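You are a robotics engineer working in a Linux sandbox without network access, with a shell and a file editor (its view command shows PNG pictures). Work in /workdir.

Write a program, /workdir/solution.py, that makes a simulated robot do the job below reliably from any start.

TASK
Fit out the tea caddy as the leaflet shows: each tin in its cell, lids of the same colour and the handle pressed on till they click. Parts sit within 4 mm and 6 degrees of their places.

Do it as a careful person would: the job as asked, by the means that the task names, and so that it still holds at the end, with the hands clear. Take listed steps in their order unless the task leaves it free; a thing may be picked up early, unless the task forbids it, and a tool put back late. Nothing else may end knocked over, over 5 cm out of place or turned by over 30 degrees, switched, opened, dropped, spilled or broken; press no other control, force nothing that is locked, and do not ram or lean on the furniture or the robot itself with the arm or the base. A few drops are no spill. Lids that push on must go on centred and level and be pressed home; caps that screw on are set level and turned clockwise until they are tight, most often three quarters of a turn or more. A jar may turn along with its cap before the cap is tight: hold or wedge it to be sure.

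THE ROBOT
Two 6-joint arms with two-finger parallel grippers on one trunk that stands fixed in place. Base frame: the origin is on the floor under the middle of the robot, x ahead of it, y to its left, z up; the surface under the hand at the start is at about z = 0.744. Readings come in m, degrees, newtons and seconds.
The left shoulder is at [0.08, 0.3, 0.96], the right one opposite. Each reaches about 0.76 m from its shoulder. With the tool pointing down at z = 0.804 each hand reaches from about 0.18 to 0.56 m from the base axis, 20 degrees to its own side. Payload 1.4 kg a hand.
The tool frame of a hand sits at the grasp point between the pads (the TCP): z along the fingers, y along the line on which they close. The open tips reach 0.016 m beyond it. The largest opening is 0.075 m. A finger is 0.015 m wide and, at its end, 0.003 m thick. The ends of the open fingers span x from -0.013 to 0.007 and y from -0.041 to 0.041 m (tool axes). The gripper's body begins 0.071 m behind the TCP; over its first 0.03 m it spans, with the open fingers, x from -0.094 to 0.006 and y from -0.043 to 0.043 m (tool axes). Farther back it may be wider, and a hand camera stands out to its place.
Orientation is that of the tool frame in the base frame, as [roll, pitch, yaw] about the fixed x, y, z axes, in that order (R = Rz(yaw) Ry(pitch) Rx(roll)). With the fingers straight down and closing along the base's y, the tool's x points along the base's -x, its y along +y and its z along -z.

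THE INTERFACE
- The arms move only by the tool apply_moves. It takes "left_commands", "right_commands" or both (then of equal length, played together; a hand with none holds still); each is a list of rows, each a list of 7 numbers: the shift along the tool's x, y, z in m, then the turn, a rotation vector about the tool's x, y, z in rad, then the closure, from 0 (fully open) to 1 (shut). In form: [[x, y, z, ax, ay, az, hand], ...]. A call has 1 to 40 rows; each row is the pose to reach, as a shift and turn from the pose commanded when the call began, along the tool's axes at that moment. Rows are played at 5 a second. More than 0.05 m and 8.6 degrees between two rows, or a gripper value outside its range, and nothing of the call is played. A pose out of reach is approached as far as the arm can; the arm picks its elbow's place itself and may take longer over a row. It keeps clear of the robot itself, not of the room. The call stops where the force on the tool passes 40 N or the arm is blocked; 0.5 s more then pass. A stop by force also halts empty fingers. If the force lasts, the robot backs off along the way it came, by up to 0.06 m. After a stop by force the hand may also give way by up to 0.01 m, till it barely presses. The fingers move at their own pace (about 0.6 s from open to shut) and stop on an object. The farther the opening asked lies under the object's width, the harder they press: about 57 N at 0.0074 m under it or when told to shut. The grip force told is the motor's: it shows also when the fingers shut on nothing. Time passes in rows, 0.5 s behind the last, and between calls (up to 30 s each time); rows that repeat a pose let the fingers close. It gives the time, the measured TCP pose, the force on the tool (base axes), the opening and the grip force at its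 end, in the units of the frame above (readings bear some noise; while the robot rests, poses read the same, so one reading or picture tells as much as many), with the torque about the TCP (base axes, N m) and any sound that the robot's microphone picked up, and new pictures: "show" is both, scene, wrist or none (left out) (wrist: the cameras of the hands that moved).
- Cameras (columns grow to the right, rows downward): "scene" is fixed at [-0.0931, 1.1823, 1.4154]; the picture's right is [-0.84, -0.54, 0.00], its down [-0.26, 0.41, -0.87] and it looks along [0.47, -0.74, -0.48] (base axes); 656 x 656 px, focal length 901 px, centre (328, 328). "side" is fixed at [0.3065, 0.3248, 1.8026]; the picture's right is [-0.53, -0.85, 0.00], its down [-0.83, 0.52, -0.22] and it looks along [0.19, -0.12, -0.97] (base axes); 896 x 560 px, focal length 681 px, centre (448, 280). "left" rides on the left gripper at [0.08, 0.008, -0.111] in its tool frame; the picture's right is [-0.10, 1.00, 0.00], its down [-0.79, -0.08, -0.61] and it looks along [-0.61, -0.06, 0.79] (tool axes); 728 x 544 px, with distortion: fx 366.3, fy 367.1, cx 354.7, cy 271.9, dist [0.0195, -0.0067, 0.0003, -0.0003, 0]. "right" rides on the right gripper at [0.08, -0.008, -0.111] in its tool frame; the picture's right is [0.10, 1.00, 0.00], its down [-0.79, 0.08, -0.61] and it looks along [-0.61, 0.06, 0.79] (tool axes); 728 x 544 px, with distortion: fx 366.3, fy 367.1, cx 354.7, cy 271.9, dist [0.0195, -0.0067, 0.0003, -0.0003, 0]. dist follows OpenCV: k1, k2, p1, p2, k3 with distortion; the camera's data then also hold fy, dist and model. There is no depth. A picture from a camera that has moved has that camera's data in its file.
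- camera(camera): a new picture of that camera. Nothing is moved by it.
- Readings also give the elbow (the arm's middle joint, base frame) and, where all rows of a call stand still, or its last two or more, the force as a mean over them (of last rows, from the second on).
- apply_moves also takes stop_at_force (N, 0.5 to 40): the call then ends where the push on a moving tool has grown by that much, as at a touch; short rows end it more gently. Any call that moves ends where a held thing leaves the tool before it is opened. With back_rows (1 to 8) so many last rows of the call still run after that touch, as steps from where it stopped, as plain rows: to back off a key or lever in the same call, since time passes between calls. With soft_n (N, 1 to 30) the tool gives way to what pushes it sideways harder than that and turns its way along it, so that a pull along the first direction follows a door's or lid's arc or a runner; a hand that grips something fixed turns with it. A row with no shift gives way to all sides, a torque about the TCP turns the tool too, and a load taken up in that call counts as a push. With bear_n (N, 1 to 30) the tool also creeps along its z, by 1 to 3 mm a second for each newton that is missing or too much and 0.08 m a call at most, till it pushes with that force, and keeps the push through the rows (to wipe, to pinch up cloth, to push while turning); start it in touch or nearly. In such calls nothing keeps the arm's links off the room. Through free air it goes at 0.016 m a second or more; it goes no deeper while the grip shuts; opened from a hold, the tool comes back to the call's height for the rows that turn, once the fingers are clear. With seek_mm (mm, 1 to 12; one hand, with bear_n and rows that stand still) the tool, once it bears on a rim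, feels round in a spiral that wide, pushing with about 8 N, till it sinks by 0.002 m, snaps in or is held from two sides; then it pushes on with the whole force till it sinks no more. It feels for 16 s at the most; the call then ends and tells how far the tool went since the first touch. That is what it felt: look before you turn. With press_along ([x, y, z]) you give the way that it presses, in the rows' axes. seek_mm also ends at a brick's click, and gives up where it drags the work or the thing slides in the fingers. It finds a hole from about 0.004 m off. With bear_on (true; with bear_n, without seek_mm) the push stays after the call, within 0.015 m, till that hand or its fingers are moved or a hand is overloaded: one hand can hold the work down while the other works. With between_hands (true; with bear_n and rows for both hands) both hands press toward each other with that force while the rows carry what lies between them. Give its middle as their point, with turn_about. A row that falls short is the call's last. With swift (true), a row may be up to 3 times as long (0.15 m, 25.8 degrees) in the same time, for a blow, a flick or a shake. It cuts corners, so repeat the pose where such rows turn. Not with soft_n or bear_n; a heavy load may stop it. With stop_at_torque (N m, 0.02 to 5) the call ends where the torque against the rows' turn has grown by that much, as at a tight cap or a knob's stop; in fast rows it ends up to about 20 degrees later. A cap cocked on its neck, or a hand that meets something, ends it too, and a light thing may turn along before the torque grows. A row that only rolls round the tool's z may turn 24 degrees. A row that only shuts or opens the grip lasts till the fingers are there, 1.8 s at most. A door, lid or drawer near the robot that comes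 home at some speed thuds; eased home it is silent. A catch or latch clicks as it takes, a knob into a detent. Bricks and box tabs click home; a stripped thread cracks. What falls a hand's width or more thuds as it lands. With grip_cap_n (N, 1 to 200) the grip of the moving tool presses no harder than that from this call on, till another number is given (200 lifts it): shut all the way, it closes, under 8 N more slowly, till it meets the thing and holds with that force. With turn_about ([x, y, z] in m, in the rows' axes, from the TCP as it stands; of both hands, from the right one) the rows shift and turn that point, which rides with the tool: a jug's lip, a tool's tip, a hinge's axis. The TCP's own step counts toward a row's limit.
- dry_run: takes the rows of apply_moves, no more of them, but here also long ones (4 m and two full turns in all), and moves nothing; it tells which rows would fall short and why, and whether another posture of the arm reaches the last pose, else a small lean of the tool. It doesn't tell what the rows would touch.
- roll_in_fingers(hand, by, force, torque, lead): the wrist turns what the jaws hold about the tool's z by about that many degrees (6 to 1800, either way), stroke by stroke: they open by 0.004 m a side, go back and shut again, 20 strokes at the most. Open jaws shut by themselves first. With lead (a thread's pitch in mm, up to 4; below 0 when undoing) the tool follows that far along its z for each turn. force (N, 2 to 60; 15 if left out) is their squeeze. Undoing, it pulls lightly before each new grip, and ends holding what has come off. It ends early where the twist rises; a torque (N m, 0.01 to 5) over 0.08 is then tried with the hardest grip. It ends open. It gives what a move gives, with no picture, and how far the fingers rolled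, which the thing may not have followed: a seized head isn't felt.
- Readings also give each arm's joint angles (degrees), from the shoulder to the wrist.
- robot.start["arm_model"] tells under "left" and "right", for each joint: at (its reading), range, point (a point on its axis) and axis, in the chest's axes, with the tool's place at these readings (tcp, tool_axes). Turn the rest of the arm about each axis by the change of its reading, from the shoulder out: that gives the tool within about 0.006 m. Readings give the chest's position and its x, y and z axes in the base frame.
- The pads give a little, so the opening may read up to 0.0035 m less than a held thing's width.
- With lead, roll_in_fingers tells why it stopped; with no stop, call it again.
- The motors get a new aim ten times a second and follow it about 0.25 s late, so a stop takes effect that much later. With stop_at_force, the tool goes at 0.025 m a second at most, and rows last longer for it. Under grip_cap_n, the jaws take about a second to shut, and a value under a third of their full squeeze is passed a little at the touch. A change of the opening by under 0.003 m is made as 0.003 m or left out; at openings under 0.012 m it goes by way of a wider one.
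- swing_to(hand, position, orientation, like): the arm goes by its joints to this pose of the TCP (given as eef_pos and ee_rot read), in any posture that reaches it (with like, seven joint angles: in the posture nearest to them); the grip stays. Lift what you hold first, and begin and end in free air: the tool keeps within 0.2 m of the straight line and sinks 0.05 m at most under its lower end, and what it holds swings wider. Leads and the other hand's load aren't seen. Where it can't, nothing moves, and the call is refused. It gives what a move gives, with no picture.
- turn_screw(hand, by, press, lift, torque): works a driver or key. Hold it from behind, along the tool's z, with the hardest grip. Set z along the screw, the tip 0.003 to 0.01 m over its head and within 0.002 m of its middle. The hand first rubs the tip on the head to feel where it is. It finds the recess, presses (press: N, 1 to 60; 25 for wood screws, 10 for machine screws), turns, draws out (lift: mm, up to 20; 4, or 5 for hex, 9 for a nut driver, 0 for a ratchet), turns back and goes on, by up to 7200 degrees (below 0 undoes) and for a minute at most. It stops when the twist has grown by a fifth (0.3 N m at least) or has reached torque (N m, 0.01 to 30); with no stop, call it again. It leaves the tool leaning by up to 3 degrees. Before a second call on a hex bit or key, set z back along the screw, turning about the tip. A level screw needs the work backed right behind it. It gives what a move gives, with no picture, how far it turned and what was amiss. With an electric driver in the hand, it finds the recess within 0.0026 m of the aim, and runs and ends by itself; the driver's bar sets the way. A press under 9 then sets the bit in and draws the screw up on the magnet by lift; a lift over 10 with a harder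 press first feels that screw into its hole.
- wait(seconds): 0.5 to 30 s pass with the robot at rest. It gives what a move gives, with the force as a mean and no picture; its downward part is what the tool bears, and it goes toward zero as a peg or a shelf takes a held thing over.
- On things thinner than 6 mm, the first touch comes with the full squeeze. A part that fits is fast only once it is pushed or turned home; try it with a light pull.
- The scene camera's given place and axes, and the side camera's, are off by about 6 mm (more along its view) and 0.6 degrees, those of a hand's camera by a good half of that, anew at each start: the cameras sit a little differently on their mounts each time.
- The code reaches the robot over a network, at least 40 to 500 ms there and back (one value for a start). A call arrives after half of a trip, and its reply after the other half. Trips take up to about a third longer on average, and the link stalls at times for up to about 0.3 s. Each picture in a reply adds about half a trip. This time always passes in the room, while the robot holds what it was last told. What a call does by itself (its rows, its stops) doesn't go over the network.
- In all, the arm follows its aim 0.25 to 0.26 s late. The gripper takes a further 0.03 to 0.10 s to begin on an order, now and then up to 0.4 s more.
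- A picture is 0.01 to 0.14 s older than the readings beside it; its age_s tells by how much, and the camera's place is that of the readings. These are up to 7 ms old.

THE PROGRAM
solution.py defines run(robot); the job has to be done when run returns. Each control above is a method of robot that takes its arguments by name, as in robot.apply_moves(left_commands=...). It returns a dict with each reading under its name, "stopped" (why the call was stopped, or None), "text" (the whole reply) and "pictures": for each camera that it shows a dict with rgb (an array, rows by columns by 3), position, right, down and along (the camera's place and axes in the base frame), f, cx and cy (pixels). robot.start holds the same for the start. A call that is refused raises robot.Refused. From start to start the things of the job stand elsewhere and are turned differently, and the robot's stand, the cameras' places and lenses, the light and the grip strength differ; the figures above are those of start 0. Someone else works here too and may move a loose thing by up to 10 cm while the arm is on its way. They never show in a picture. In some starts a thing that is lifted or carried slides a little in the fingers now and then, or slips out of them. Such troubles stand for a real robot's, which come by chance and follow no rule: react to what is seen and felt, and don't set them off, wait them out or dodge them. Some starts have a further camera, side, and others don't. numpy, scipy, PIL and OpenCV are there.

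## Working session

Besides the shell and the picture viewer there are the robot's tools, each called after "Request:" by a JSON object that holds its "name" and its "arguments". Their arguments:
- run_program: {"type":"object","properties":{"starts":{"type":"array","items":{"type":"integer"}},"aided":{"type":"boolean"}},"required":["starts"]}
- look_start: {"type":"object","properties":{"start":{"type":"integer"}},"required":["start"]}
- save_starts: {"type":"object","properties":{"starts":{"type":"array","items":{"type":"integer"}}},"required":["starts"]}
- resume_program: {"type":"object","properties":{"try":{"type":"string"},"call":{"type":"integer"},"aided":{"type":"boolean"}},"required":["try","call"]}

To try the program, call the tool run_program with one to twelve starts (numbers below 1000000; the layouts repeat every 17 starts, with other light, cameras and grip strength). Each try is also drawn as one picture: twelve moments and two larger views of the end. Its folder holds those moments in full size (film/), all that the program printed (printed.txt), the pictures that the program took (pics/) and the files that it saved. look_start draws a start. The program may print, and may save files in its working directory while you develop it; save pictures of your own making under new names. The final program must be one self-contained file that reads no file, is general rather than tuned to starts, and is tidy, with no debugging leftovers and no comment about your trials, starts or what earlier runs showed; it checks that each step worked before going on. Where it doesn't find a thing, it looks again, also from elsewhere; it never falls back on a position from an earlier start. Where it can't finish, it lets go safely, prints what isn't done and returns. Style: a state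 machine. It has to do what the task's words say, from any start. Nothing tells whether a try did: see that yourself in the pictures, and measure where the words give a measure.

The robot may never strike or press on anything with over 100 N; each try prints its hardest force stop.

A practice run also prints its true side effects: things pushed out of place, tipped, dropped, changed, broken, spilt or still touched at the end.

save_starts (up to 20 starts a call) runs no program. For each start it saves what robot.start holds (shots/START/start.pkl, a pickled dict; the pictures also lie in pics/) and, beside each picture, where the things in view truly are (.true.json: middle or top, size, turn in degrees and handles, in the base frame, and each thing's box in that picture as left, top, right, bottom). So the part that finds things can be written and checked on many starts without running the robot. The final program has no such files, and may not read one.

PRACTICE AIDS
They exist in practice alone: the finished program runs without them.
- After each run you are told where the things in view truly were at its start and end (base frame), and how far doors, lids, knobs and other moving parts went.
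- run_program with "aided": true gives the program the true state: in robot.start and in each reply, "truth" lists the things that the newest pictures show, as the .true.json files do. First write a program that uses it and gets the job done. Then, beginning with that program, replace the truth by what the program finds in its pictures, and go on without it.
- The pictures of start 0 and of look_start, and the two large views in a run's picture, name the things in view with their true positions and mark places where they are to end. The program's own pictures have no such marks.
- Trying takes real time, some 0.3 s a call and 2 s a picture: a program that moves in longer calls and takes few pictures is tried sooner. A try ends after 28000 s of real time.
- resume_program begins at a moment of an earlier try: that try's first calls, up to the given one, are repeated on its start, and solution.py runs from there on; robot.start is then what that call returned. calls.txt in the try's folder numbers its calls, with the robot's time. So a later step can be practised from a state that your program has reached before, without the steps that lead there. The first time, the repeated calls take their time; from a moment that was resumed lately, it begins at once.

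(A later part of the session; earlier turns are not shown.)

```bash
cd /workdir && wc -l src/*.py dev/*.py && cat dev/mk.sh && cat dev/tail.py && ls runs | tail -15
```

```text
   191 src/a_geometry.py
   191 src/b_shapes.py
   112 src/c_picture.py
   279 src/d_world.py
   218 src/e_lookout.py
   214 src/f_arms.py
   156 src/g_planner.py
   379 src/h_strategy.py
   456 src/j_job.py
    30 dev/base0.py
    80 dev/base1.py
    16 dev/cats.py
    32 dev/dips.py
    15 dev/dv.py
     8 dev/ed.py
    52 dev/fake.py
    19 dev/fit.py
    13 dev/grips.py
     3 dev/keys.py
    13 dev/kin0.py
    18 dev/lay.py
    38 dev/lib.py
     8 dev/mkmaps.py
    37 dev/plan.py
    43 dev/replay.py
    29 dev/res.py
    31 dev/rv.py
    20 dev/sm.py
    17 dev/st.py
    75 dev/tail.py
    24 dev/tfind.py
    18 dev/tr.py
    11 dev/track.py
    27 dev/util.py
    12 dev/var.py
   100 dev/vis0.py
    35 dev/x1.py
    13 dev/x2.py
    29 dev/x3.py
    16 dev/zv.py
  3078 total
#!/bin/bash
cd /workdir; cat src/[a-y]_*.py "$@" > solution.py; python -m py_compile solution.py && wc -l solution.py


# ================================================================ dev only
import pickle as _pk, time as _tm, traceback as _tb, sys as _sys, builtins as _bi
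np.set_printoptions(precision=1, suppress=True, linewidth=200)
_LOG = []; _N = [0]; _TXT = []; _J = []; _T = [0]
def say(*a):
    _TXT.append('[%d %.0f] ' % (_N[0], _T[0]) + ' '.join(('%.2f' % x) if isinstance(x, float) else str(x) for x in a))
def print(*a):
    say('PRINT', *a)
    if 'Not done' in a[0] or 'fitted out' in a[0]: _bi.print(a[0][:60], '| moves', _J[0].moves, 'setbacks', _J[0].setbacks)
class _Spy:
    def __init__(s, r): s._r = r; s.start = r.start; s.Refused = r.Refused; s._rec('start', {}, r.start)
    def _rec(s, f, kw, rep):
        rep = dict(rep); rep['pictures'] = {c: {k: v for k, v in d.items() if k != 'rgb'} for c, d in (rep.get('pictures') or {}).items()}
        _T[0] = rep.get('time_s', _T[0])
        _LOG.append(dict(n=_N[0], f=f, kw=kw, r=rep, by=_sys._getframe(4).f_code.co_name if f != 'start' else ''))
    def __getattr__(s, f):
        def call(*a, **kw):
            _snap()
            if _N[0] > 1000: raise RuntimeError('too many calls')
            _N[0] += 1; rep = getattr(s._r, f)(*a, **kw); s._rec(f, kw, rep)
            snd = [l for l in rep['text'].split('\n') if l and ('out of reach' in l or not l.startswith(('time_s', 'left', 'right', 'chest', 'truth', 'stops so'))) and 'png' not in l and 'icture' not in l]
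            if rep.get('stopped') or snd: say('REPLY', rep.get('stopped'), str(snd)[:300])
            if _N[0] % 10 == 0: _dump(_N[0] % 200 == 0)
            return rep
        return call
def _state(w):
    return dict(bodies={n: (b.parent, b.pose) for n, b in w.bodies.items()}, spans=dict(w.spans), values=deepcopy(w.values), cov=w.covariance.astype(np.float64), stance=dict(w.stance), slack=deepcopy(w.slack))
def _snap():
    if _J:
        j = _J[0]; w = j.world
        _LOG[-1].update(cmd=dict(j.arms.command), poses={n: w.pose(n) for n in [*w.bodies, *HANDS]}, parents={n: b.parent for n, b in w.bodies.items()}, bias=deepcopy(j.arms.bias), fric=deepcopy(j.arms.extra_friction))
def _dump(full=True):
    if full: _pk.dump(_LOG, open('log.pkl', 'wb'))
    open('log.txt', 'w').write('\n'.join(_TXT) + '\n')
def _wrap(cls, name, before=None, after=None):
    f = getattr(cls, name)
    def g(s, *a, **k):
        if before: before(s, *a, **k)
        r = f(s, *a, **k)
        if after: after(s, r, *a, **k)
        return r
    setattr(cls, name, g)
def _short(n): return ''.join(x[:2] if i == 0 else x[0].upper() for i, x in enumerate(n.split()))
def _mis(j):
    m = j.move
    if not m or m.name not in j.world.bodies: return ''
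    r = inv(j.seat_pose()) @ j.world.pose(m.name)
    return '%s lean %s' % (j.misfit()[:1 if SHAPES[m.name].rings else 2].ravel(), r[:2, 2] / DEG) if norm(r[:3, 3]) < 70 else ''
def _chosen(j, r):
    m = j.move
    if r is State.REACH:
        g = j.seat_pose() @ m.handling.grips[0, 0]
        say('== MOVE', m.name, m.hand, '->', m.seat.parent, 'cost %.1f tilt %.0f' % (m.cost, np.arccos(-m.grip[2, 2]) / DEG), 'from', j.world.pose(m.name)[:2, 3].round(), 'to', j.seat_pose()[:2, 3].round())
def _pre(j, pics, *a, **k): _LOG[-1]['world'] = _state(j.world)
_wrap(Job, 'choose', after=_chosen)
_wrap(Job, 'study', _pre, lambda j, r, p, *a, **k: say('  look', ''.join(x.camera[0] for x in p), ' '.join(_short(n) for n in SHAPES if n in r and (not j.move or n in (j.move.name, j.move.seat.parent, 'caddy', 'rack'))), len(r), _mis(j)))
_wrap(Job, 'survey', after=lambda j, r: _pk.dump((j.ground.views, j.ground.votes), open('map.pkl', 'wb')))
for _s in State:
    if _s.value not in ('choose', 'done'): _wrap(Job, _s.value, lambda j, s=_s: say(s.name))
def _err(A, hand, tool):
    _LOG[-1]['goal'] = tool; return A.slopes(hand) @ (A.world.joints_for(hand, tool) - A.joints(hand))
_S = [0]
_wrap(Arms, 'go', after=lambda A, r, hand, tool, *a, **k: say('  go', _err(A, hand, tool), _mis(_J[0])))
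_wrap(Arms, 'settle', lambda *a, **k: _S.__setitem__(0, _N[0]), lambda A, r, hand, tool, *a, **k: say('  settle', _N[0] - _S[0], a[0], _err(A, hand, tool)))
_wrap(Arms, 'dip', after=lambda A, r, hand, d: say('  dip', _mis(_J[0])))
_wrap(Arms, 'push', after=lambda A, r, hand, p, *F, **k: say('  push', np.array(F[-1]), 'felt', A.reply[hand + '_contact_force'], _mis(_J[0])))
_wrap(Arms, 'work_fingers', after=lambda A, r, hand, o: say('  fingers', o, A.opening(hand), A.reply.get(hand + '_grasp_force')))
def main(job): job.run()
def run(robot):
    job = Job(_Spy(robot)); _J.append(job)
    try: main(job)
    except Exception: say(_tb.format_exc()); _bi.print(_tb.format_exc()[-300:])
    finally: _snap(); _dump()
024_start4
024_start8
024_start9
025_start0
025_start1
025_start10
025_start14
025_start15
025_start22
025_start28
025_start3
025_start4
025_start70
025_start8
025_start9
```

```bash
cd /workdir && cat src/j_job.py | head -520
```

```text
# ---------------------------------------------------------------- the job

SURVEY = ((0, 0, 220, 40, 0, -5, 0), (32, 42, 260, 50, -15, 8, 8), (-10, 10, 300, 40, 25, 15, -10),
          (-42, -32, 260, 50, 15, 8, -8))
SEARCH_PLACES = ((700, 0), (700, 300), (700, -300), (550, 600), (450, 0), (400, 300), (400, -300), (500, -600))
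SEARCH_AREA = drum((50, 15), (150, 15))
PECKS = np.array([(0, 0), (0, 0), (0, 1), (0, -1), (1.5, 0.5), (-1.5, -0.5), (1.2, -1.3), (-1.2, 1.3), (0.6, 2), (-0.6, -2)])
HOVER, ENTERED, STRIDE = 4.5, 3.2, 12.0
NUDGES = ((3, 0.6), (6, 1.6))
PRESSES = (6, 13, 19, 25, 31)
WIGGLE = np.array([(1, 0), (0, 1), (-1, 0), (0, -1)] * 2 + [(0, 0)])
NARROW = 8.0
MOST_TRIES, MOST_SETBACKS, MOST_MOVES = 3, 20, 70


class State(Enum):
    """Each state's value names the method of Job that does its work and returns the next state."""
    SURVEY = "survey"
    CHOOSE = "choose"
    SEARCH = "search"
    REACH = "reach"
    GRIP = "grip"
    SLIDE = "slide"
    LIFT = "lift"
    CARRY = "carry"
    ENTER = "enter"
    LOWER = "lower"
    PRESS = "press"
    RELEASE = "release"
    CHECK = "check"
    RECOVER = "recover"
    RETRY = "retry"
    RETRIEVE = "retrieve"
    FINISH = "finish"
    DONE = "done"


class Job:
    def __init__(self, robot):
        self.robot, self.arms = robot, Arms(robot)
        self.world, self.ground = self.arms.world, Ground()
        self.lookout, self.planner = Lookout(self.world), Planner(self.world, self.ground)
        self.strategy = Strategy(self.planner)
        self.todo, self.given_up = [name for step in STEPS for name in step], []
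        self.lenses, self.watching = {}, []
        self.move = self.origin = self.clear_height = self.rack_home = self.front = None
        self.moves = self.setbacks = self.tries = 0

    def run(self):
        state = State.SURVEY
        while state is not State.DONE:
            try:
                state = getattr(self, state.value)()
            except (Setback, self.robot.Refused) as trouble:
                print(f"{state.name}: {trouble}")
                self.setbacks += 1
                state = State.DONE if state is State.FINISH else State.RECOVER
        left = self.given_up + self.todo
        print("Not done: " + ", ".join(left) if left else "The caddy is fitted out.")

    # ---- looking

    def study(self, pictures, wanted=(), mapping=False):
        seen = set()
        for picture in pictures:
            seen.update(self.lookout.study(picture, set(wanted) - seen))
            self.lenses[picture.hand] = picture
            if mapping:
                self.ground.study(self.world, picture)
        for picture, hand in product(pictures, HANDS):
            seen.update(self.lookout.confirm(picture, self.world.riders(hand))[0])
        self.lookout.sightings.update({name: self.lookout.sightings[name] or 1 for name in seen})
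        return seen

    def look(self, *hands, show="wrist", **options):
        return self.study(self.arms.pictures(hands, show), **options)

    def aim_camera(self, hand, points, axis, postures=()):
        """Brings an empty hand to where its camera sees the points, clear of these postures of the other arm."""
        view = self.planner.viewpoint(hand, self.lenses[hand], points, axis, [*postures, self.arms.joints(OTHER[hand])])
        if view is not None:
            self.arms.set_opening(hand, NARROW)
            with suppress(Setback):
                self.travel(hand, view)

    def look_at(self, points, wanted, axis=(0, 0, 1)):
        hand = min((hand for hand in HANDS if not self.planner.load(hand)),
                   key=lambda hand: norm(points.mean(0) - SHOULDER[hand]))
        if not self.planner.load(OTHER[hand]):
            self.rest(OTHER[hand])
        self.aim_camera(hand, points, axis)
        return self.look(hand, OTHER[hand], show="both", wanted=wanted)

    def missing(self):
        needed = ["caddy", *("rack" if name in RACKED else name for name in self.todo)]
        return [name for name in needed if not self.lookout.sightings[name]]

    def find(self, name):
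        """Looks for a thing where it was last, and then all over the table."""
        places = [self.world.pose(name)[:2, 3]] * 3 if name in self.world.bodies else []
        return any(name in self.look_at(carry(self.world.pose("table") @ shift(*place), SEARCH_AREA), [name])
                   for place in (*places, *SEARCH_PLACES * 2))

    def look_before_taking(self):
        """Makes sure that the thing is still there: it shows, or else what it stands in or bears."""
        name, hand = self.move.name, self.move.hand
        holder = self.world.bodies[name].parent
        signs = {name, holder, *self.world.riders(name)}
        seen = signs & self.look(hand, wanted=signs)
        if not seen:
            self.aim_camera(OTHER[hand], carry(self.world.pose(name), SHAPES[name].spots), (0, 0, 1))
            seen = signs & self.look(OTHER[hand], hand, show="both", wanted=signs)
            self.rest(OTHER[hand])
        if not seen and self.world.match(self.lenses[hand], name).share > 0.3:
            self.lookout.sightings[name if holder == "table" else holder] = 0
            raise Setback(f"the {name} isn't where it was")

    # ---- moving

    def travel(self, hand, goal):
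        if np.abs(goal - self.arms.joints(hand)).max() > 2.5 * DEG:
            opening = max(self.arms.opening(hand), (1 - self.arms.closure[hand]) * WIDE_OPEN)
            self.arms.follow({hand: self.planner.route(hand, goal, opening)}, 0.55 if self.planner.load(hand) else 1)

    def rest(self, hand):
        self.travel(hand, REST[hand])

    def withdraw(self):
        """Takes the hand straight up from among the things."""
        if self.clear_height:
            height, self.clear_height = self.clear_height - self.world.pose(self.move.hand)[2, 3], None
            self.arms.rise(self.move.hand, height)

    def let_go(self):
        self.arms.work_fingers(self.move.hand, max(self.arms.opening(self.move.hand), self.move.handling.parting))
        self.withdraw()

    def over_thing(self, height):
        return shift(z=height) @ self.world.pose(self.move.name) @ self.move.grip

    def over_seat(self, height, offset=(0, 0)):
        """The tool's pose that holds the thing so high over its seat."""
        return shift(z=height) @ self.seat_pose() @ shift(*offset) @ inv(self.world.bodies[self.move.name].pose)

    def seat_pose(self):
        return self.world.pose(self.move.seat.parent) @ self.move.seat.pose

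    def misfit(self):
        """Where the ends of the thing's foot are, from their places in the seat."""
        shape = SHAPES[self.move.name]
        ends = np.array([(shape.low[0], 0, 0), (shape.high[0], 0, 0)]) * (not shape.rings)
        return carry(inv(self.seat_pose()) @ self.world.pose(self.move.name), ends) - ends

    def holding(self):
        hand = self.move.hand
        return self.arms.opening(hand) > self.move.handling.width / 3 and self.arms.reply[hand + "_grasp_force"] > 4

    def check_grip(self):
        if not self.holding():
            raise Setback(f"the {self.move.name} has slipped out")

    def allow_slip(self, distance, angle):
        pads = adjoint(inv(self.world.bodies[self.move.name].pose) @ shift(*PAD_POINT))
        slip = spread(distance, 0.08 * distance, distance, 0.15 * distance, angle, 0.12 * distance)
        self.world.loosen(self.move.name, pads @ slip @ pads.T)

    def hangs_lower(self, amount):
        """An early touch tells that the thing hangs lower in the fingers than it seemed."""
        body = self.world.bodies[self.move.name]
        body.pose = body.pose @ shift(z=-min(amount, 4))
        self.allow_slip(2, 2.5)

    def allow_nudge(self, name, amount):
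        """Contact may have moved this thing and whatever it stands in."""
        while name != "table":
            body = self.world.bodies[name]
            self.world.loosen(name, level(body.pose, amount ** 2 * spread(1, 1, yaw=0.4)))
            name = body.parent

    def assume_in(self, seat):
        self.world.put(self.move.name, seat.parent, seat.pose, level(seat.pose, spread(*[0.6 * seat.play] * 2) + SEATED))
        self.allow_nudge(seat.parent, 1)

    def sound(self):
        """After a touch, the heights of the thing's ends over its seat."""
        self.check_grip()
        self.allow_slip(0.3, 2.5)
        self.allow_nudge(self.move.seat.parent, 0.7)
        self.look(*self.watching)
        return self.misfit()[:, 2]

    def bear(self, force, wiggle):
        foot = self.world.bodies[self.move.name].pose[:3, 3]
        forces = np.c_[wiggle * WIGGLE, np.full(len(WIGGLE), -force)]
        self.arms.push(self.move.hand, foot, *forces, drive=BRACED_WRIST if wiggle else 1)

    def give_up(self, name):
        """Leaves out a part and all that needs it."""
        self.given_up += [part for part in self.todo
                          if name in (part, self.strategy.seats[part].parent, "caddy", "rack", *DIVIDERS)] or [name]
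        self.todo = [part for part in self.todo if part not in self.given_up]
        return State.FINISH if name == "caddy" else State.CHOOSE

    # ---- the states

    def survey(self):
        pictures = self.robot.start["pictures"]
        self.study([Picture(name, pictures[name]) for name in (*FIXED_CAMERAS, *HANDS) if name in pictures], mapping=True)
        for hand in HANDS:
            self.arms.set_opening(hand, NARROW)
        for *bearings, out, height, yaw, tilt, roll in SURVEY:
            self.arms.follow({hand: between(self.arms.joints(hand), stand_by(hand, bearing, out, height, yaw, tilt, roll))
                              for hand, bearing in zip(HANDS, bearings)})
            self.look(*HANDS, mapping=True)
        self.ground.finish(self.world)
        return State.CHOOSE

    def choose(self):
        self.moves += 1
        if self.moves > MOST_MOVES or self.setbacks > MOST_SETBACKS:
            return State.FINISH
        votes = self.lookout.label_votes
        if not self.front and TINS[0] in self.todo[:1] and abs(votes) > 0.8:
            self.front = np.sign(votes)
            self.strategy.seats = leaflet(self.front)
        if self.missing() or not self.front and TINS[0] in self.todo[:1]:
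            return State.SEARCH
        if not self.todo:
            self.move = self.rack_home is not None and self.strategy.restoring("rack", self.rack_home)
            return State.REACH if self.move else State.FINISH
        self.move = self.strategy.next_move(self.todo)
        return State.REACH if self.move else self.give_up(self.todo[0])

    def search(self):
        if self.missing():
            name = self.missing()[0]
            return State.CHOOSE if self.find(name) else self.give_up(name)
        caddy, votes = self.world.pose("caddy"), self.lookout.label_votes
        for side in SIDES:
            self.look_at(carry(caddy, LABEL * (1, side, 1)), ["caddy"], caddy[:3, 1])
        if abs(self.lookout.label_votes) <= abs(votes):
            raise Setback("the caddy's label can't be seen")
        return State.CHOOSE

    def reach(self):
        hand, handling = self.move.hand, self.move.handling
        self.rest(OTHER[hand])
        self.arms.regain(hand)
        self.arms.set_opening(hand, handling.opening)
        for _ in range(3):
            planned = self.over_thing(handling.lift)
            self.travel(hand, self.world.joints_for(hand, planned))
            self.look_before_taking()
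            if alike(planned, self.over_thing(handling.lift), 8, 4):
                return State.GRIP
            cost = self.planner.pose_costs(hand, self.over_thing(0)[None], handling.opening, handling.lift)
            if not (alike(planned, self.over_thing(handling.lift), 30, 10) and np.isfinite(cost[0])):
                break
        self.planner.failures[hand].append(shift(z=-handling.lift) @ planned)
        return State.CHOOSE

    def grip(self):
        name, hand, handling = self.move.name, self.move.hand, self.move.handling
        self.clear_height = self.over_thing(handling.lift)[2, 3]
        self.arms.settle(hand, self.over_thing(0.6 * handling.lift), 2)
        if not handling.width:
            self.arms.go(hand, self.over_thing(-0.4 * handling.press))
            return State.SLIDE
        self.arms.go(hand, self.over_thing(0), 0.2)
        self.arms.settle(hand, self.over_thing(0), 1.5)
        self.arms.work_fingers(hand, handling.squeeze)
        if not self.holding() or self.arms.opening(hand) > handling.width + 3:
            raise Setback(f"the fingers missed the {name}")
        return State.SLIDE if handling.slides else State.LIFT

    def slide(self):
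        name, hand, world = self.move.name, self.move.hand, self.world
        if name == "rack" and self.rack_home is None:
            self.rack_home = world.bodies[name].pose
        start = world.pose(name)
        grip, motion = inv(start) @ world.pose(hand), to_vector(inv(start) @ self.seat_pose())
        force = 2 * unit(rotate(start, motion[:3])) - (0, 0, self.move.handling.press)
        try:
            self.arms.push(hand, FINGER_END[0], force * (0, 0, 1))
            for share in (*np.linspace(0, 1, 2 + int(norm(motion[:3]) / 20))[1:], 1):
                tool = start @ to_pose(share * motion) @ grip
                self.arms.go(hand, tool, 0.2, effort=(FINGER_END[0], force))
                lag = (carry(tool, FINGER_END) - carry(world.pose(hand), FINGER_END))[0]
                force += 0.1 * lag * (1, 1, 0)
                if norm(force[:2]) > 12:
                    raise Setback(f"the {name} doesn't slide")
        finally:
            moved = inv(world.pose("table")) @ world.pose(hand) @ inv(grip)
            world.put(name, "table", shift(*moved[:2, 3]) @ turn("z", heading(moved)), spread(8, 8, yaw=4))
        return State.RELEASE

    def lift(self):
        name, hand, body = self.move.name, self.move.hand, self.world.bodies[self.move.name]
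        self.origin, self.tries = Seat(body.parent, body.pose), 0
        if body.parent == "rack":
            self.origin = Seat("rack", upright(body.pose), RACK_TOP - RACK_FLOOR, 0.8)
        held = inv(self.world.pose(hand)) @ self.world.pose(name)
        self.allow_nudge(body.parent, 2)
        self.world.put(name, hand, shift(held[0, 3], 0, held[2, 3]) @ turn("y", np.arctan2(held[0, 2], held[2, 2])), spread())
        self.allow_slip(2, 2.5)
        self.withdraw()
        self.check_grip()
        return State.CARRY

    def carry(self):
        name, hand, seat, lift = self.move.name, self.move.hand, self.move.seat, self.move.handling.lift
        planned = self.over_seat(lift)
        self.rest(OTHER[hand])
        self.travel(hand, self.world.joints_for(hand, planned))
        self.check_grip()
        self.watching = [hand]
        if name in RACKED:
            foot = grid(np.linspace(-1.05, 1.05, 9) * SHAPES[name].high[0], (-8, 8), (1, 25))
            postures = [self.world.joints_for(hand, self.over_seat(height)) for height in (lift, 0)]
            self.aim_camera(OTHER[hand], carry(self.seat_pose() @ shift(z=seat.depth), foot),
                            self.seat_pose()[:3, 1], postures)
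            self.watching = [OTHER[hand], hand]
        seen = self.look(*self.watching, wanted=["caddy"] * (seat.parent != "table"))
        if seat.parent != "table" and not {"caddy", seat.parent} & seen:
            self.find("caddy")
        if alike(planned, self.over_seat(lift), 15, 8):
            return State.ENTER
        move = self.strategy.redirected(self.move, [seat])
        if not move:
            self.tries = MOST_TRIES
            raise Setback(f"the hand can't bring the {name} to its seat")
        self.move = move
        return State.CARRY

    def enter(self):
        hand, seat = self.move.hand, self.move.seat
        self.arms.clicks, self.clear_height = 0, self.over_seat(self.move.handling.lift)[2, 3]
        if not seat.depth:
            self.arms.settle(hand, self.over_seat(0), seat.play / 2.5, HOVER)
            self.arms.dip(hand, 2 * HOVER)
            return State.RELEASE
        self.arms.settle(hand, self.over_seat(seat.depth + 10), 3)
        drift = np.zeros(2)
        for peck in PECKS:
            for _ in range(4):
                if not self.arms.settle(hand, self.over_seat(seat.depth, (peck + drift) * seat.play), seat.play / 2, HOVER):
                    break
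                self.check_grip()
                self.allow_slip(0.3, 0.4)
                self.look(*self.watching)
            self.arms.dip(hand, self.misfit()[:, 2].mean() - seat.depth + 7)
            heights = self.sound()
            for force, sunk in NUDGES:
                if sunk < seat.depth - heights.max() < ENTERED:
                    self.bear(force, 1.5)
                    heights = self.sound()
            if heights.max() < seat.depth - ENTERED or self.arms.clicks:
                return State.LOWER
            if heights.min() < seat.depth - ENTERED:
                drift[0] = drift[0] / 2 + 0.7 * np.sign(heights[0] - heights[1])
            if heights.min() > seat.depth + 2 * seat.play:
                self.hangs_lower(heights.min() - seat.depth)
            self.arms.rise(hand, seat.depth + HOVER - min(heights.min(), seat.depth))
        raise Setback(f"the {self.move.name} doesn't go in")

    def lower(self):
        hand, seat = self.move.hand, self.move.seat
        height, force, home = self.misfit()[:, 2].max(), 0, 7 if seat.clicks else 2 + 2 * seat.play
        while height > home and not self.arms.clicks:
            if force:
                self.bear(force, 2)
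            else:
                self.arms.go(hand, self.over_seat(max(height - STRIDE, -4)), 0.12)
            heights = self.sound()
            force = 0 if heights.max() < max(height - 3, home) else 2 + 1.5 * force
            height = heights.max()
            if force > (20 if np.ptp(heights) < 5 else 3):
                raise Setback(f"the {self.move.name} is stuck")
        return State.PRESS

    def press(self):
        if not self.move.seat.clicks:
            self.bear(4, 0.7)
            return State.RELEASE
        for force in PRESSES:
            self.bear(force, 0)
            if self.arms.clicks:
                return State.RELEASE
        raise Setback(f"the {self.move.name} doesn't click")

    def release(self):
        self.arms.relax(self.move.hand)
        if self.planner.load(self.move.hand):
            self.check_grip()
            self.assume_in(self.move.seat)
        self.let_go()
        return State.CHECK

    def check(self):
        name, hand = self.move.name, self.move.hand
        if name not in self.look(hand, OTHER[hand], wanted=[name]) and not self.find(name):
            return self.give_up(name)
        if self.move.seat.parent not in ("table", "rack"):
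            self.todo.remove(name)
        return State.CHOOSE

    def recover(self):
        if self.setbacks > MOST_SETBACKS + 2 * MOST_TRIES:
            return State.FINISH
        if not self.move:
            return State.CHOOSE
        if self.planner.load(self.move.hand):
            return State.RETRY if self.holding() else State.RETRIEVE
        self.planner.failures[self.move.hand].append(self.over_thing(0))
        self.let_go()
        return State.CHOOSE

    def retry(self):
        """Tries the seat again; after some tries, the thing is put down to be taken anew."""
        name, seats = self.move.name, [self.move.seat]
        self.planner.failures[self.move.hand].append(self.over_seat(0))
        self.tries += 1
        self.withdraw()
        if self.tries >= MOST_TRIES:
            seats = [spot for spot, _ in self.strategy.spots(name)] if SHAPES[name].rings else [self.origin]
        self.move = self.strategy.redirected(self.move, seats) or self.move
        return State.CARRY

    def retrieve(self):
        """Looks for a thing that has slipped out, beginning where it has most likely come down."""
        name, seat = self.move.name, self.move.seat
        seated = seat.depth and not seat.clicks and norm(self.misfit()[:, :2], axis=1).max() < 2 * seat.play
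        place = seat if seated else self.origin if name in RACKED else Seat("table", shift(*self.world.pose(name)[:2, 3]))
        self.assume_in(place)
        self.lookout.sightings[name] = 0
        self.let_go()
        return State.CHECK if seated else State.CHOOSE if self.find(name) else self.give_up(name)

    def finish(self):
        for hand in HANDS:
            if self.planner.load(hand):
                room = hand_clearance(self.world, hand, self.arms.joints(hand), self.arms.opening(hand), load=self.move.name)[0]
                self.clear_height = self.world.pose(hand)[2, 3] + self.move.handling.lift
                self.arms.dip(hand, max(room, 1))
                self.world.attach(self.move.name, "table")
                self.let_go()
        for hand in HANDS:
            self.rest(hand)
        self.look(*HANDS, show="both")
        return State.DONE


def run(robot):
    Job(robot).run()
```

```bash
cd /workdir && cat src/h_strategy.py
```

```text
# ---------------------------------------------------------------- choosing the next move

@dataclass
class Handling:
    """How a kind of thing is taken. The fingers close along the y of each of its sites, unless they only press."""
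    width: float
    opening: float
    parting: float
    tilts: range
    offsets: tuple
    heights: tuple
    spins: int
    lift: float
    sites: tuple = (np.eye(4),)
    rolls: tuple = (0,)
    dodge: tuple = (0, 0)
    squeeze: float = 0.0
    slides: bool = False
    press: float = 0.0

    @cached_property
    def choices(self):
        return grid(range(len(self.sites)), self.tilts, self.offsets, self.heights, self.rolls).T

    @cached_property
    def turns(self):
        return turn("z", np.arange(self.spins) * 2 * np.pi / self.spins)

    @cached_property
    def grips(self):
        """The tool's poses on the thing, by turn and choice."""
        site, tilt, offset, height, roll = self.choices
        tools = slanted(tilt * DEG) @ turn("z", roll * DEG) @ shift(*-PAD_POINT)
        ends = np.vstack([FINGER_END + (0, side * (self.opening / 2 + 3), 0) for side in SIDES])
        tools = shift(offset, 0, height - carry(tools, ends)[..., 2].min(1)) @ tools
        return self.turns[:, None] @ np.array(self.sites)[site.astype(int)] @ tools

    @cached_property
    def takes(self):
        """The grips as they are made: in the rack, the hand shifts and leans away from what stands behind."""
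        return shift(y=-self.dodge[0]) @ turn("x", self.dodge[1] * DEG) @ self.grips

    @cached_property
    def costs(self):
        _, tilt, offset, height, _ = self.choices
        return (tilt / 40) ** 2 + np.abs(offset) / 28 + (height - min(self.heights)) / 15


ACROSS = turn("z", 90 * DEG)
WALLS = tuple(turn("z", k * 90 * DEG) @ shift(y=middle) for k, middle in enumerate((60.7, 95.7) * 2))
HANDLING = {
    DIVIDERS[0]: Handling(5, 24, 13, range(-30, 51, 5), (-60, -48, -12, 0, 12, 48, 60), (22,), 2, 52, dodge=(3.5, 6)),
    **dict.fromkeys(DIVIDERS[1:], Handling(5, 22, 13, range(-30, 51, 5), (-34, -27, -20, 20, 27, 34), (23,), 2, 52,
                                           dodge=(0, 3))),
    **dict.fromkeys(TINS, Handling(50, 72, 55, range(-16, 69, 6), (0,), (46, 52), 36, 54, squeeze=46)),
    **dict.fromkeys(LIDS, Handling(51, 72, 56, range(-16, 55, 5), (0,), (3,), 36, 28)),
    "handle": Handling(18, 40, 36, range(-30, 51, 5), (-30, -15, 0, 15, 30), (GRIP_HEIGHT - 12,), 2, 34, dodge=(-2, 3)),
    "caddy": Handling(19, 40, 26, range(-20, 61, 10), (-30, 0, 30), (24,), 1, 35, WALLS, slides=True),
    "rack": Handling(0, 70, 70, range(-5, 56, 5), (0,), (RACK_TOP + 2,), 1, 35, (shift(y=-62) @ ACROSS,),
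                     slides=True, press=10)}
HOOKING = Handling(0, 70, 70, range(10, 61, 5), (-4, 0, 4, 8), (30, 33), 1, 35, (shift(y=-66) @ ACROSS,), slides=True)
RIGHTING = replace(HANDLING[TINS[0]], opening=68, tilts=range(-130, 131, 10), heights=(30, 40))
NIPPING = replace(HANDLING[TINS[0]], tilts=range(50, 73, 2), offsets=(-8, -4, 0), heights=(49, 52, 55), lift=24, squeeze=43)
DRAGGING = Handling(0, 14, 14, range(58, 79, 5), (-15, -10, -5, 0), (LID_HEIGHT + 2,), 36, 25, rolls=(-90, 90),
                    slides=True, press=4)


@dataclass
class Seat:
    """A thing's place on its parent: how deep it goes in, with how much play, and whether it clicks."""
    parent: str
    pose: np.ndarray
    depth: float = 0.0
    play: float = 5.0
    clicks: bool = False


@dataclass
class Move:
    """The grip is the tool's pose on the thing as it is taken, the hold its pose over the seat."""
    name: str
    hand: str
    handling: Handling
    grip: np.ndarray
    hold: np.ndarray
    seat: Seat
    cost: float


LID_SEAT, HANDLE_SEAT = 61.5, 23.5
STEPS = (*zip(DIVIDERS), TINS[:3], TINS[3:], LIDS, ("handle",))
PARKING_COST, SLIDING_COST, AWKWARD_COST = 3.0, 3.0, 9.0


def leaflet(front):
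    """Each part's seat; front is 1 if the caddy's label faces its -y, else -1."""
    return {DIVIDERS[0]: Seat("caddy", shift(z=FLOOR), RIM - FLOOR, 0.6),
            **{name: Seat("caddy", shift(side * PITCH / 2, 0, FLOOR) @ ACROSS, RIM - FLOOR, 0.6)
               for name, side in zip(DIVIDERS[1:], SIDES)},
            **{tin: Seat("caddy", shift(*front * cell, FLOOR), RIM - FLOOR, 2.0) for tin, cell in zip(TINS, CELLS.values())},
            **{lid: Seat(tin, shift(z=LID_SEAT), TIN_HEIGHT - LID_SEAT, 1.4, True) for lid, tin in zip(LIDS, TINS)},
            "handle": Seat("caddy", shift(z=HANDLE_SEAT), RIM - HANDLE_SEAT, 0.7, True)}


def stretch(hand, points):
    """A cost for working far from the shoulder or very near it."""
    distance = norm(points[..., :2] - SHOULDER[hand][:2], axis=-1)
    return (np.maximum(distance - 470, 0) / 130) ** 3 + (np.maximum(300 - distance, 0) / 40) ** 2


def outline(name):
    shape = SHAPES[name]
    return Shape.sample(wires(box(*zip(shape.low[:2], shape.high[:2]), 0)))[:, :3]


def feet(name, poses):
    """Points near the table along the middle of a thing in these poses."""
    length, width = SHAPES[name].high[:2]
    return carry(poses, grid(np.linspace(-1, 1, 5) * (length - width), [0], [5]))


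def footprint_gap(name, poses, points):
    """How far the points are, seen from above, from a box-shaped thing in each of these poses."""
    shape, local = SHAPES[name], carry(inv(poses), points)
    return norm(np.maximum(np.maximum(shape.low - local, local - shape.high), 0)[..., :2], axis=-1)


class Strategy:
    """Picks the next move. Where a part is out of reach, it or the rack or the caddy is first brought nearer."""

    def __init__(self, planner):
        self.planner, self.world, self.ground = planner, planner.world, planner.ground
        self.seats, self.todo = leaflet(1), []
        self.goals, self.arranged = {}, False

    def handling(self, name):
        if name in TINS and lean(self.world.pose(name)) > 45 * DEG:
            return RIGHTING
        if name in RACKED and name in self.loose():
            return replace(HANDLING[name], dodge=(0, 0))
        return HOOKING if name == "rack" and DIVIDERS[-1] in self.world.riders(name) else HANDLING[name]

    def loose(self):
        return [name for name in self.world.riders("table") if name in self.seats]

    def in_caddy(self, name):
        seat = self.seats[name]
        return seat.pose if seat.parent == "caddy" else self.in_caddy(seat.parent) @ seat.pose

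    def next_move(self, todo):
        self.todo = todo
        move = None if self.arranged else self.rearranging()
        self.arranged = not move
        return move or self.fitting() or self.rearranging()

    def fitting(self):
        """The move for a part of the leaflet's next step, far seats first, or one that prepares it."""
        step = [name for name in next(step for step in STEPS if self.todo[0] in step) if name in self.todo]
        step.sort(key=lambda name: -(self.world.pose("caddy") @ self.in_caddy(name))[0, 3])
        for name in step:
            move = self.best_move(name, [(self.seats[name], 0)])
            if move:
                awkward = [name] if move.cost > AWKWARD_COST and name in self.loose() else []
                return next(filter(None, map(self.fetching, awkward + self.walled_in(move))), move)
        for name in step:
            move = self.unblocking(name, [(self.seats[name], 0)]) or (name in self.loose() and self.fetching(name))
            if move:
                return move
        return None

    def best_move(self, name, seats, handling=None, ignoring=()):
        """The cheapest way to take a thing to one of the seats, each of which comes with a cost."""
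        world, handling, moves = self.world, handling or self.handling(name), []
        start, carried = world.pose(name), (name, *world.riders(name), *ignoring)
        dodged = set(world.riders("rack")) - {name} if name in world.riders("rack") else ()
        for hand in HANDS:
            taking = self.planner.pose_costs(hand, start @ handling.takes, handling.opening, handling.lift, (*dodged, *ignoring))
            usable = np.isfinite(taking).any(0)
            taking, takes, grips = (taking + handling.costs)[:, usable], handling.takes[:, usable], handling.grips[:, usable]
            for seat, extra in seats:
                if taking.min(initial=np.inf) + extra >= min([move.cost for move in moves], default=np.inf):
                    break
                goal = world.pose(seat.parent) @ seat.pose
                giving = self.planner.pose_costs(hand, goal @ grips, handling.parting, handling.lift, carried)
                if handling.slides:
                    halfway = start @ to_pose(to_vector(inv(start) @ goal) / 2) @ grips
                    costs = taking + np.maximum(giving, self.planner.pose_costs(hand, halfway, handling.parting, 0, carried))
                else:
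                    costs = taking + giving.min(0)
                spin, choice = np.unravel_index(costs.argmin(), costs.shape)
                if np.isfinite(costs.min()):
                    turned = seat.pose @ handling.turns[0 if handling.slides else giving[:, choice].argmin()]
                    moves.append(Move(name, hand, handling, takes[spin, choice], grips[spin * handling.slides, choice],
                                      replace(seat, pose=turned), costs.min() + extra))
        return min(moves, key=lambda move: move.cost, default=None)

    def redirected(self, move, seats):
        """The move to the first of the seats that the hand can bring its load to as it holds it."""
        handling, grip = move.handling, inv(self.world.bodies[move.name].pose)
        for seat in seats:
            costs = self.planner.pose_costs(move.hand, self.world.pose(seat.parent) @ seat.pose @ handling.turns @ grip,
                                            handling.parting, handling.lift, (move.name,))
            if np.isfinite(costs.min()):
                return replace(move, seat=replace(seat, pose=seat.pose @ handling.turns[costs.argmin()]))
        return None

    def unblocking(self, name, seats, handling=None):
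        """A move that clears away something which keeps the hand from taking a thing to one of the seats."""
        world = self.world
        others = [other for other in self.loose() if other != name]
        if name in self.loose() and not self.goals:
            others += ["rack", *world.riders("rack"), "caddy"]
        move = self.best_move(name, seats, handling, others)
        if move is None:
            return None
        for other in others[::-1]:
            rest = [each for each in others if each != other]
            easier = self.swept(move, other)[0] > 3 and move or self.best_move(name, seats, handling, rest)
            move, others = (easier, rest) if easier else (move, others)
        for other in others:
            points = self.swept(move, other)[1]
            aside = self.best_move(other, self.spots(other, keep_off=points)) if other in (*TINS, *LIDS, "handle") \
                else self.rearranging(points)
            if aside:
                return aside
        return None

    def swept(self, move, other):
        """How near the arm comes to another thing at both ends of a move, and the points that it passes."""
        ends = np.array([self.world.pose(move.name) @ move.grip, self.world.pose(move.seat.parent) @ move.seat.pose @ move.hold])
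        joints = np.vstack(self.planner.descent(move.hand, ends, move.handling.lift))
        gaps, points = hand_clearance(self.world, move.hand, joints, move.handling.opening, set(SHAPES) - {other})
        return gaps.min(), points[:2].reshape(-1, 3)

    def moving(self, name, seats, handling=None):
        return self.best_move(name, seats, handling) or self.unblocking(name, seats, handling)

    def walled_in(self, move):
        """The far things that no hand could get at any more after this move."""
        trial = self.world.copy()
        trial.put(move.name, move.seat.parent, move.seat.pose, spread())

        def within_reach(world, name):
            movable = {*self.loose(), "rack", *world.riders("rack")} - {name, move.name}
            return any(np.isfinite(Planner(world, self.ground).pose_costs(
                hand, world.pose(name) @ handling.grips, handling.opening, handling.lift, movable)).any()
                for handling, hand in product((HANDLING[name], NIPPING if name in TINS else DRAGGING), HANDS))

        return [name for name in self.loose() if name != move.name
                and min(stretch(hand, self.world.pose(name)[:3, 3]) for hand in HANDS) > 1
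                and not within_reach(trial, name) and within_reach(self.world, name)]

    def fetching(self, name):
        """A move that brings a thing nearer; a toppled tin is stood up, or laid down so that it can be."""
        if self.handling(name) is RIGHTING:
            spots, beds = self.spots(name), []
            for (spot, cost), hand in product(spots, HANDS):
                way = (SHOULDER[hand] - spot.pose[:3, 3])[:2]
                bed = shift(*spot.pose[:3, 3]) @ turn("z", np.arctan2(way[1], way[0])) @ shift(-15) @ TOPPLED
                beds += [(Seat("table", bed), cost)] * bool(norm(way) < 400)
            return self.moving(name, spots) or self.moving(name, beds)
        spots = self.spots(name, nearer=True)
        move = self.moving(name, spots)
        if name in RACKED or move and move.cost < AWKWARD_COST:
            return move
        if name in LIDS:
            return self.moving(name, self.spots(name, nearer=True, dragged=True), DRAGGING) or move
        return self.moving(name, spots, NIPPING) or move

    def spots(self, name, nearer=False, dragged=False, keep_off=()):
        """Free places on the table for a tin, a lid or the handle, the best first."""
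        world, here, table = self.world, self.world.pose(name), self.world.pose("table")
        poses = table @ shift(*self.ground.cells.T) @ turn("z", heading(here))
        poses = poses[self.ground.room(feet(name, poses)).min(1) > 34]
        places, points = np.vstack([here[:3, 3], poses[:, :3, 3]]), feet(name, poses)
        if dragged:
            points += np.linspace(0, 0.8, 5)[:, None] * (feet(name, here) - points)
        cell = (self.goals.get("caddy", world.pose("caddy")) @ self.in_caddy(name))[:3, 3]
        at_present, *onward = np.min([stretch(hand, places) + stretch(hand, cell) for hand in HANDS], 0)
        gaps = world.clearance(points, [other for other in world.riders("table") if other != name], 80).ravel()
        for thing, goal in self.goals.items():
            gaps = np.minimum(gaps, self.sweep_gap(thing, goal, points.reshape(-1, 3)) - 8)
        if len(keep_off):
            gaps = np.minimum(gaps, KDTree(keep_off[:, :2]).query(points[..., :2])[0].ravel() - 25)
        gaps, ways = gaps.reshape(-1, 5).min(1), norm(places[1:] - places[0], axis=1)
        costs = onward + ways / 300 + 3 * np.exp((38 - gaps) / 8)
        costs[(gaps < 38) | (nearer & (onward > at_present - 0.2)) | (dragged & (ways > 130))] = np.inf
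        spots = []
        while len(spots) < 20 and np.isfinite(costs.min(initial=np.inf)):
            best = poses[costs.argmin()]
            spots.append((Seat("table", inv(table) @ best, play=SHAPES[name].high[1] / 6), costs.min()))
            costs[norm(places[1:] - best[:3, 3], axis=1) < 35] = np.inf
        return spots

    def sweep_gap(self, name, goals, points):
        start = self.world.pose(name)
        motion = to_vector(inv(start) @ goals)
        return np.min([footprint_gap(name, start @ to_pose(share * motion), points) for share in (0.25, 0.5, 0.75, 1)], 0)

    def in_the_way(self, name, goals, other):
        """Whether a slide to each goal would come too near a loose thing."""
        points = feet(other, self.world.pose(other))
        margin = np.minimum(footprint_gap(name, self.world.pose(name), points) - 2, 33)
        return (self.sweep_gap(name, goals, points) < margin).any(-1)

    def rearranging(self, keep_off=np.zeros((0, 3))):
        """The next move towards the best of the arrangements that can be begun."""
        move = None
        for goals in islice(self.arrangements(keep_off), 8):
            seats = {name: [(Seat("table", inv(self.world.pose("table")) @ goal), 0)] for name, goal in goals.items()}
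            if all(self.best_move(name, seats[name], ignoring=(*self.loose(), *goals)) for name in goals):
                self.goals, name = goals, next(iter(goals))
                clearing = [other for other in self.loose() if self.in_the_way(name, goals[name], other)]
                move = next(filter(None, (self.moving(each, seats.get(each) or self.spots(each))
                                          for each in clearing or [name])), None)
            if move:
                break
        self.goals = {}
        return move

    def restoring(self, name, home):
        """The slide that takes a thing back to where it stood, unless it is still near there."""
        way = (self.world.bodies[name].pose - home)[:3, 3]
        seats = [(Seat("table", shift(*short * unit(way)) @ home), short / 10) for short in range(0, 31, 10)]
        return self.best_move(name, seats) if norm(way) > 40 else None

    def reach_costs(self, name, poses, taking=False):
        """For each pose of a thing, the cost of the postures for each hand and grip."""
        handling, costs = self.handling(name), []
        for hand in HANDS:
            tools = poses[:, None, None] @ (handling.takes if taking else handling.grips)
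            low, high = (posture_cost(self.world.joints_for(hand, shift(z=z) @ tools)) for z in (0, handling.lift))
            costs.append(np.maximum(low, high).min(1) + handling.costs / 2)
        return np.hstack(costs)

    def slides(self, name, poses):
        """Of these poses, the present one and those to which a thing can be slid, with their costs."""
        start = self.world.pose(name)
        rims = carry(poses, outline(name))
        costs = SLIDING_COST + norm(rims - carry(start, outline(name)), axis=-1).mean(1) / 100
        costs += 0.3 * (self.ground.room(rims) == 0).sum(1)
        useful = (costs < 12) & ~alike(poses, start, 10, 5)
        poses, costs = poses[useful], costs[useful]
        costs += (self.reach_costs(name, poses) + self.reach_costs(name, start[None])).min(1)
        return np.vstack([start[None], poses[np.isfinite(costs)]]), np.r_[0, costs[np.isfinite(costs)]]

    def arrangements(self, keep_off):
        """Places for the caddy and the rack that are off the low points and save work in all, the best first."""
        caddy, rack = self.world.pose("caddy"), self.world.pose("rack")
        x, y, yaw = grid(range(-220, 41, 20), range(-160, 161, 20), (-24, -12, 0, 12, 24)).T
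        caddies, rack_rim = shift(x, y) @ caddy @ turn("z", yaw * DEG), carry(rack, outline("rack"))
        margin = min(footprint_gap("caddy", caddy, rack_rim).min() - 1, 12)
        caddies, caddy_costs = self.slides("caddy", caddies[self.sweep_gap("caddy", caddies, rack_rim).min(1) > margin])
        racks, rack_costs = self.slides("rack", rack @ shift(y=-np.arange(20, 300, 10)))
        low = keep_off[keep_off[:, 2] < caddy[2, 3] + RIM + 4]
        caddy_costs[(footprint_gap("caddy", caddies, low) < 10).any(1)] = np.inf
        rack_costs[(footprint_gap("rack", racks, low) < 10).any(1)] = np.inf
        gaps = footprint_gap("caddy", caddies[:, None], carry(racks, outline("rack"))).min(-1)
        costs = np.where(np.minimum.accumulate(gaps, 1) > margin, caddy_costs[:, None] + rack_costs, np.inf)
        for name in self.todo:
            seats = caddies @ self.in_caddy(name)
            if name in self.world.riders("rack"):
                taking = self.reach_costs(name, racks @ self.world.bodies[name].pose, taking=True)
                costs += np.minimum((self.reach_costs(name, seats)[:, None] + taking).min(-1), 40)
            elif name in self.loose():
                giving = np.array([stretch(hand, seats[:, None, :3, 3]) for hand in HANDS])
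                taking = np.array([stretch(hand, self.world.pose(name)[None, None, :3, 3]) for hand in HANDS])
                parked = giving.min(0) + PARKING_COST
                blocked = self.in_the_way("caddy", caddies, name)[:, None] | self.in_the_way("rack", racks, name)
                costs += np.where(blocked, parked, np.minimum((giving + taking).min(0) - taking.min(), parked))
        while costs.min() < costs[0, 0]:
            best = np.unravel_index(costs.argmin(), costs.shape)
            yield {name: poses[k] for name, poses, k in zip(("caddy", "rack"), (caddies, racks), best) if k}
            if best[0]:
                costs[1:][norm(caddies[1:, :3, 3] - caddies[best[0], :3, 3], axis=1) < 30] = np.inf
            else:
                costs[0, best[1]:] = np.inf
```

```bash
cd /workdir && export OMP_NUM_THREADS=1 && dev/mk.sh dev/tail.py && (time python dev/fake.py 33 2>&1 | tail -8); cat dev/plan.py
```

```text
2271 solution.py
The caddy is fitted out. | moves 17 setbacks 0
[276 595] == MOVE yellow lid right -> yellow tin cost 7.7 tilt 44 from [ 665. -110.] to [500.  67.]
[352 760] PRINT The caddy is fitted out.
"""strategy alone, moves applied by teleport"""
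import sys; sys.path.insert(0,'/workdir/dev')
from lib import *
import os
def setup(i):
    w=World({h:(REST[h],8) for h in HANDS});L=Lookout(w);G=Ground()
    th=util.things(i);z=np.mean([t['foot_top_z'][0] for t in th if ' tin' in t['name']])*1e3
    w.put('table',None,shift(z=z),spread())
    for t in th:
        n={'tea caddy':'caddy','long divider':'rack'}.get(t['name']) or (t['name'].split()[0]+(' lid' if 'lid' in t['name'] else ' tin'))
        if n in ON_TABLE: L.place(w,n,shift(*np.array(t['centre'][:2])*1e3)@turn('z',t['yaw']*DEG*(n in('caddy','rack'))),spread())
    f='/workdir/maps/%d.pkl'%i
    if os.path.exists(f): G.views,G.votes=pickle.load(open(f,'rb'))
    else:
        G.views+=5;G.votes+=5*(G.cells[:,0]>min(w.pose(n)[0,3] for n in w.riders('table'))-45)
    G.finish(w);return w,G
def sh(n): return ''.join(x[:1] if i==0 else x[0].upper() for i,x in enumerate(n.split()))
def plan(i):
    w,G=setup(i);S=Strategy(Planner(w,G));todo=[n for s in STEPS for n in s];out=[];t0=time.time()
    if any(n not in w.bodies for n in ON_TABLE): return '%d incomplete truth'%i
    home=w.bodies['rack'].pose
    while len(out)<45:
        m=S.next_move(todo) if todo else S.restoring('rack',home)
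        if not m:
            if not todo:
                if norm((w.bodies['rack'].pose-home)[:3,3])>40: out.append('FAIL-restore')
                break
            n=todo.pop(0);out.append('FAIL-'+sh(n));w.put(n,S.seats[n].parent,S.seats[n].pose,spread());continue
        d=norm((m.seat.pose-w.bodies[m.name].pose)[:2,3]);tilt=np.arccos(-m.grip[2,2])/DEG
        if m.seat.parent=='table': out.append('[%s %s%.0f d%.0f]'%(m.name if ' ' not in m.name else sh(m.name)+'~'*m.handling.slides+'^'*(m.handling is NIPPING),m.hand[0],tilt,d))
        else: out.append('%s:%s%.0f(%.0f)'%(sh(m.name),m.hand[0],tilt,m.cost) if m.cost>5 else '.');todo.remove(m.name)
        w.put(m.name,m.seat.parent,m.seat.pose if not SHAPES[m.name].rings else shift(*m.seat.pose[:3,3]),spread())
    return '%d %.0fs '%(i,time.time()-t0)+' '.join(out).replace(' .','.')
if __name__=='__main__':
    from multiprocessing import Pool
    with Pool(2) as p:
        for r in p.imap(plan,[int(a) for a in sys.argv[1:]]): print(r,flush=True)
real	0m10.960s
user	0m10.548s
sys	0m0.393s
```

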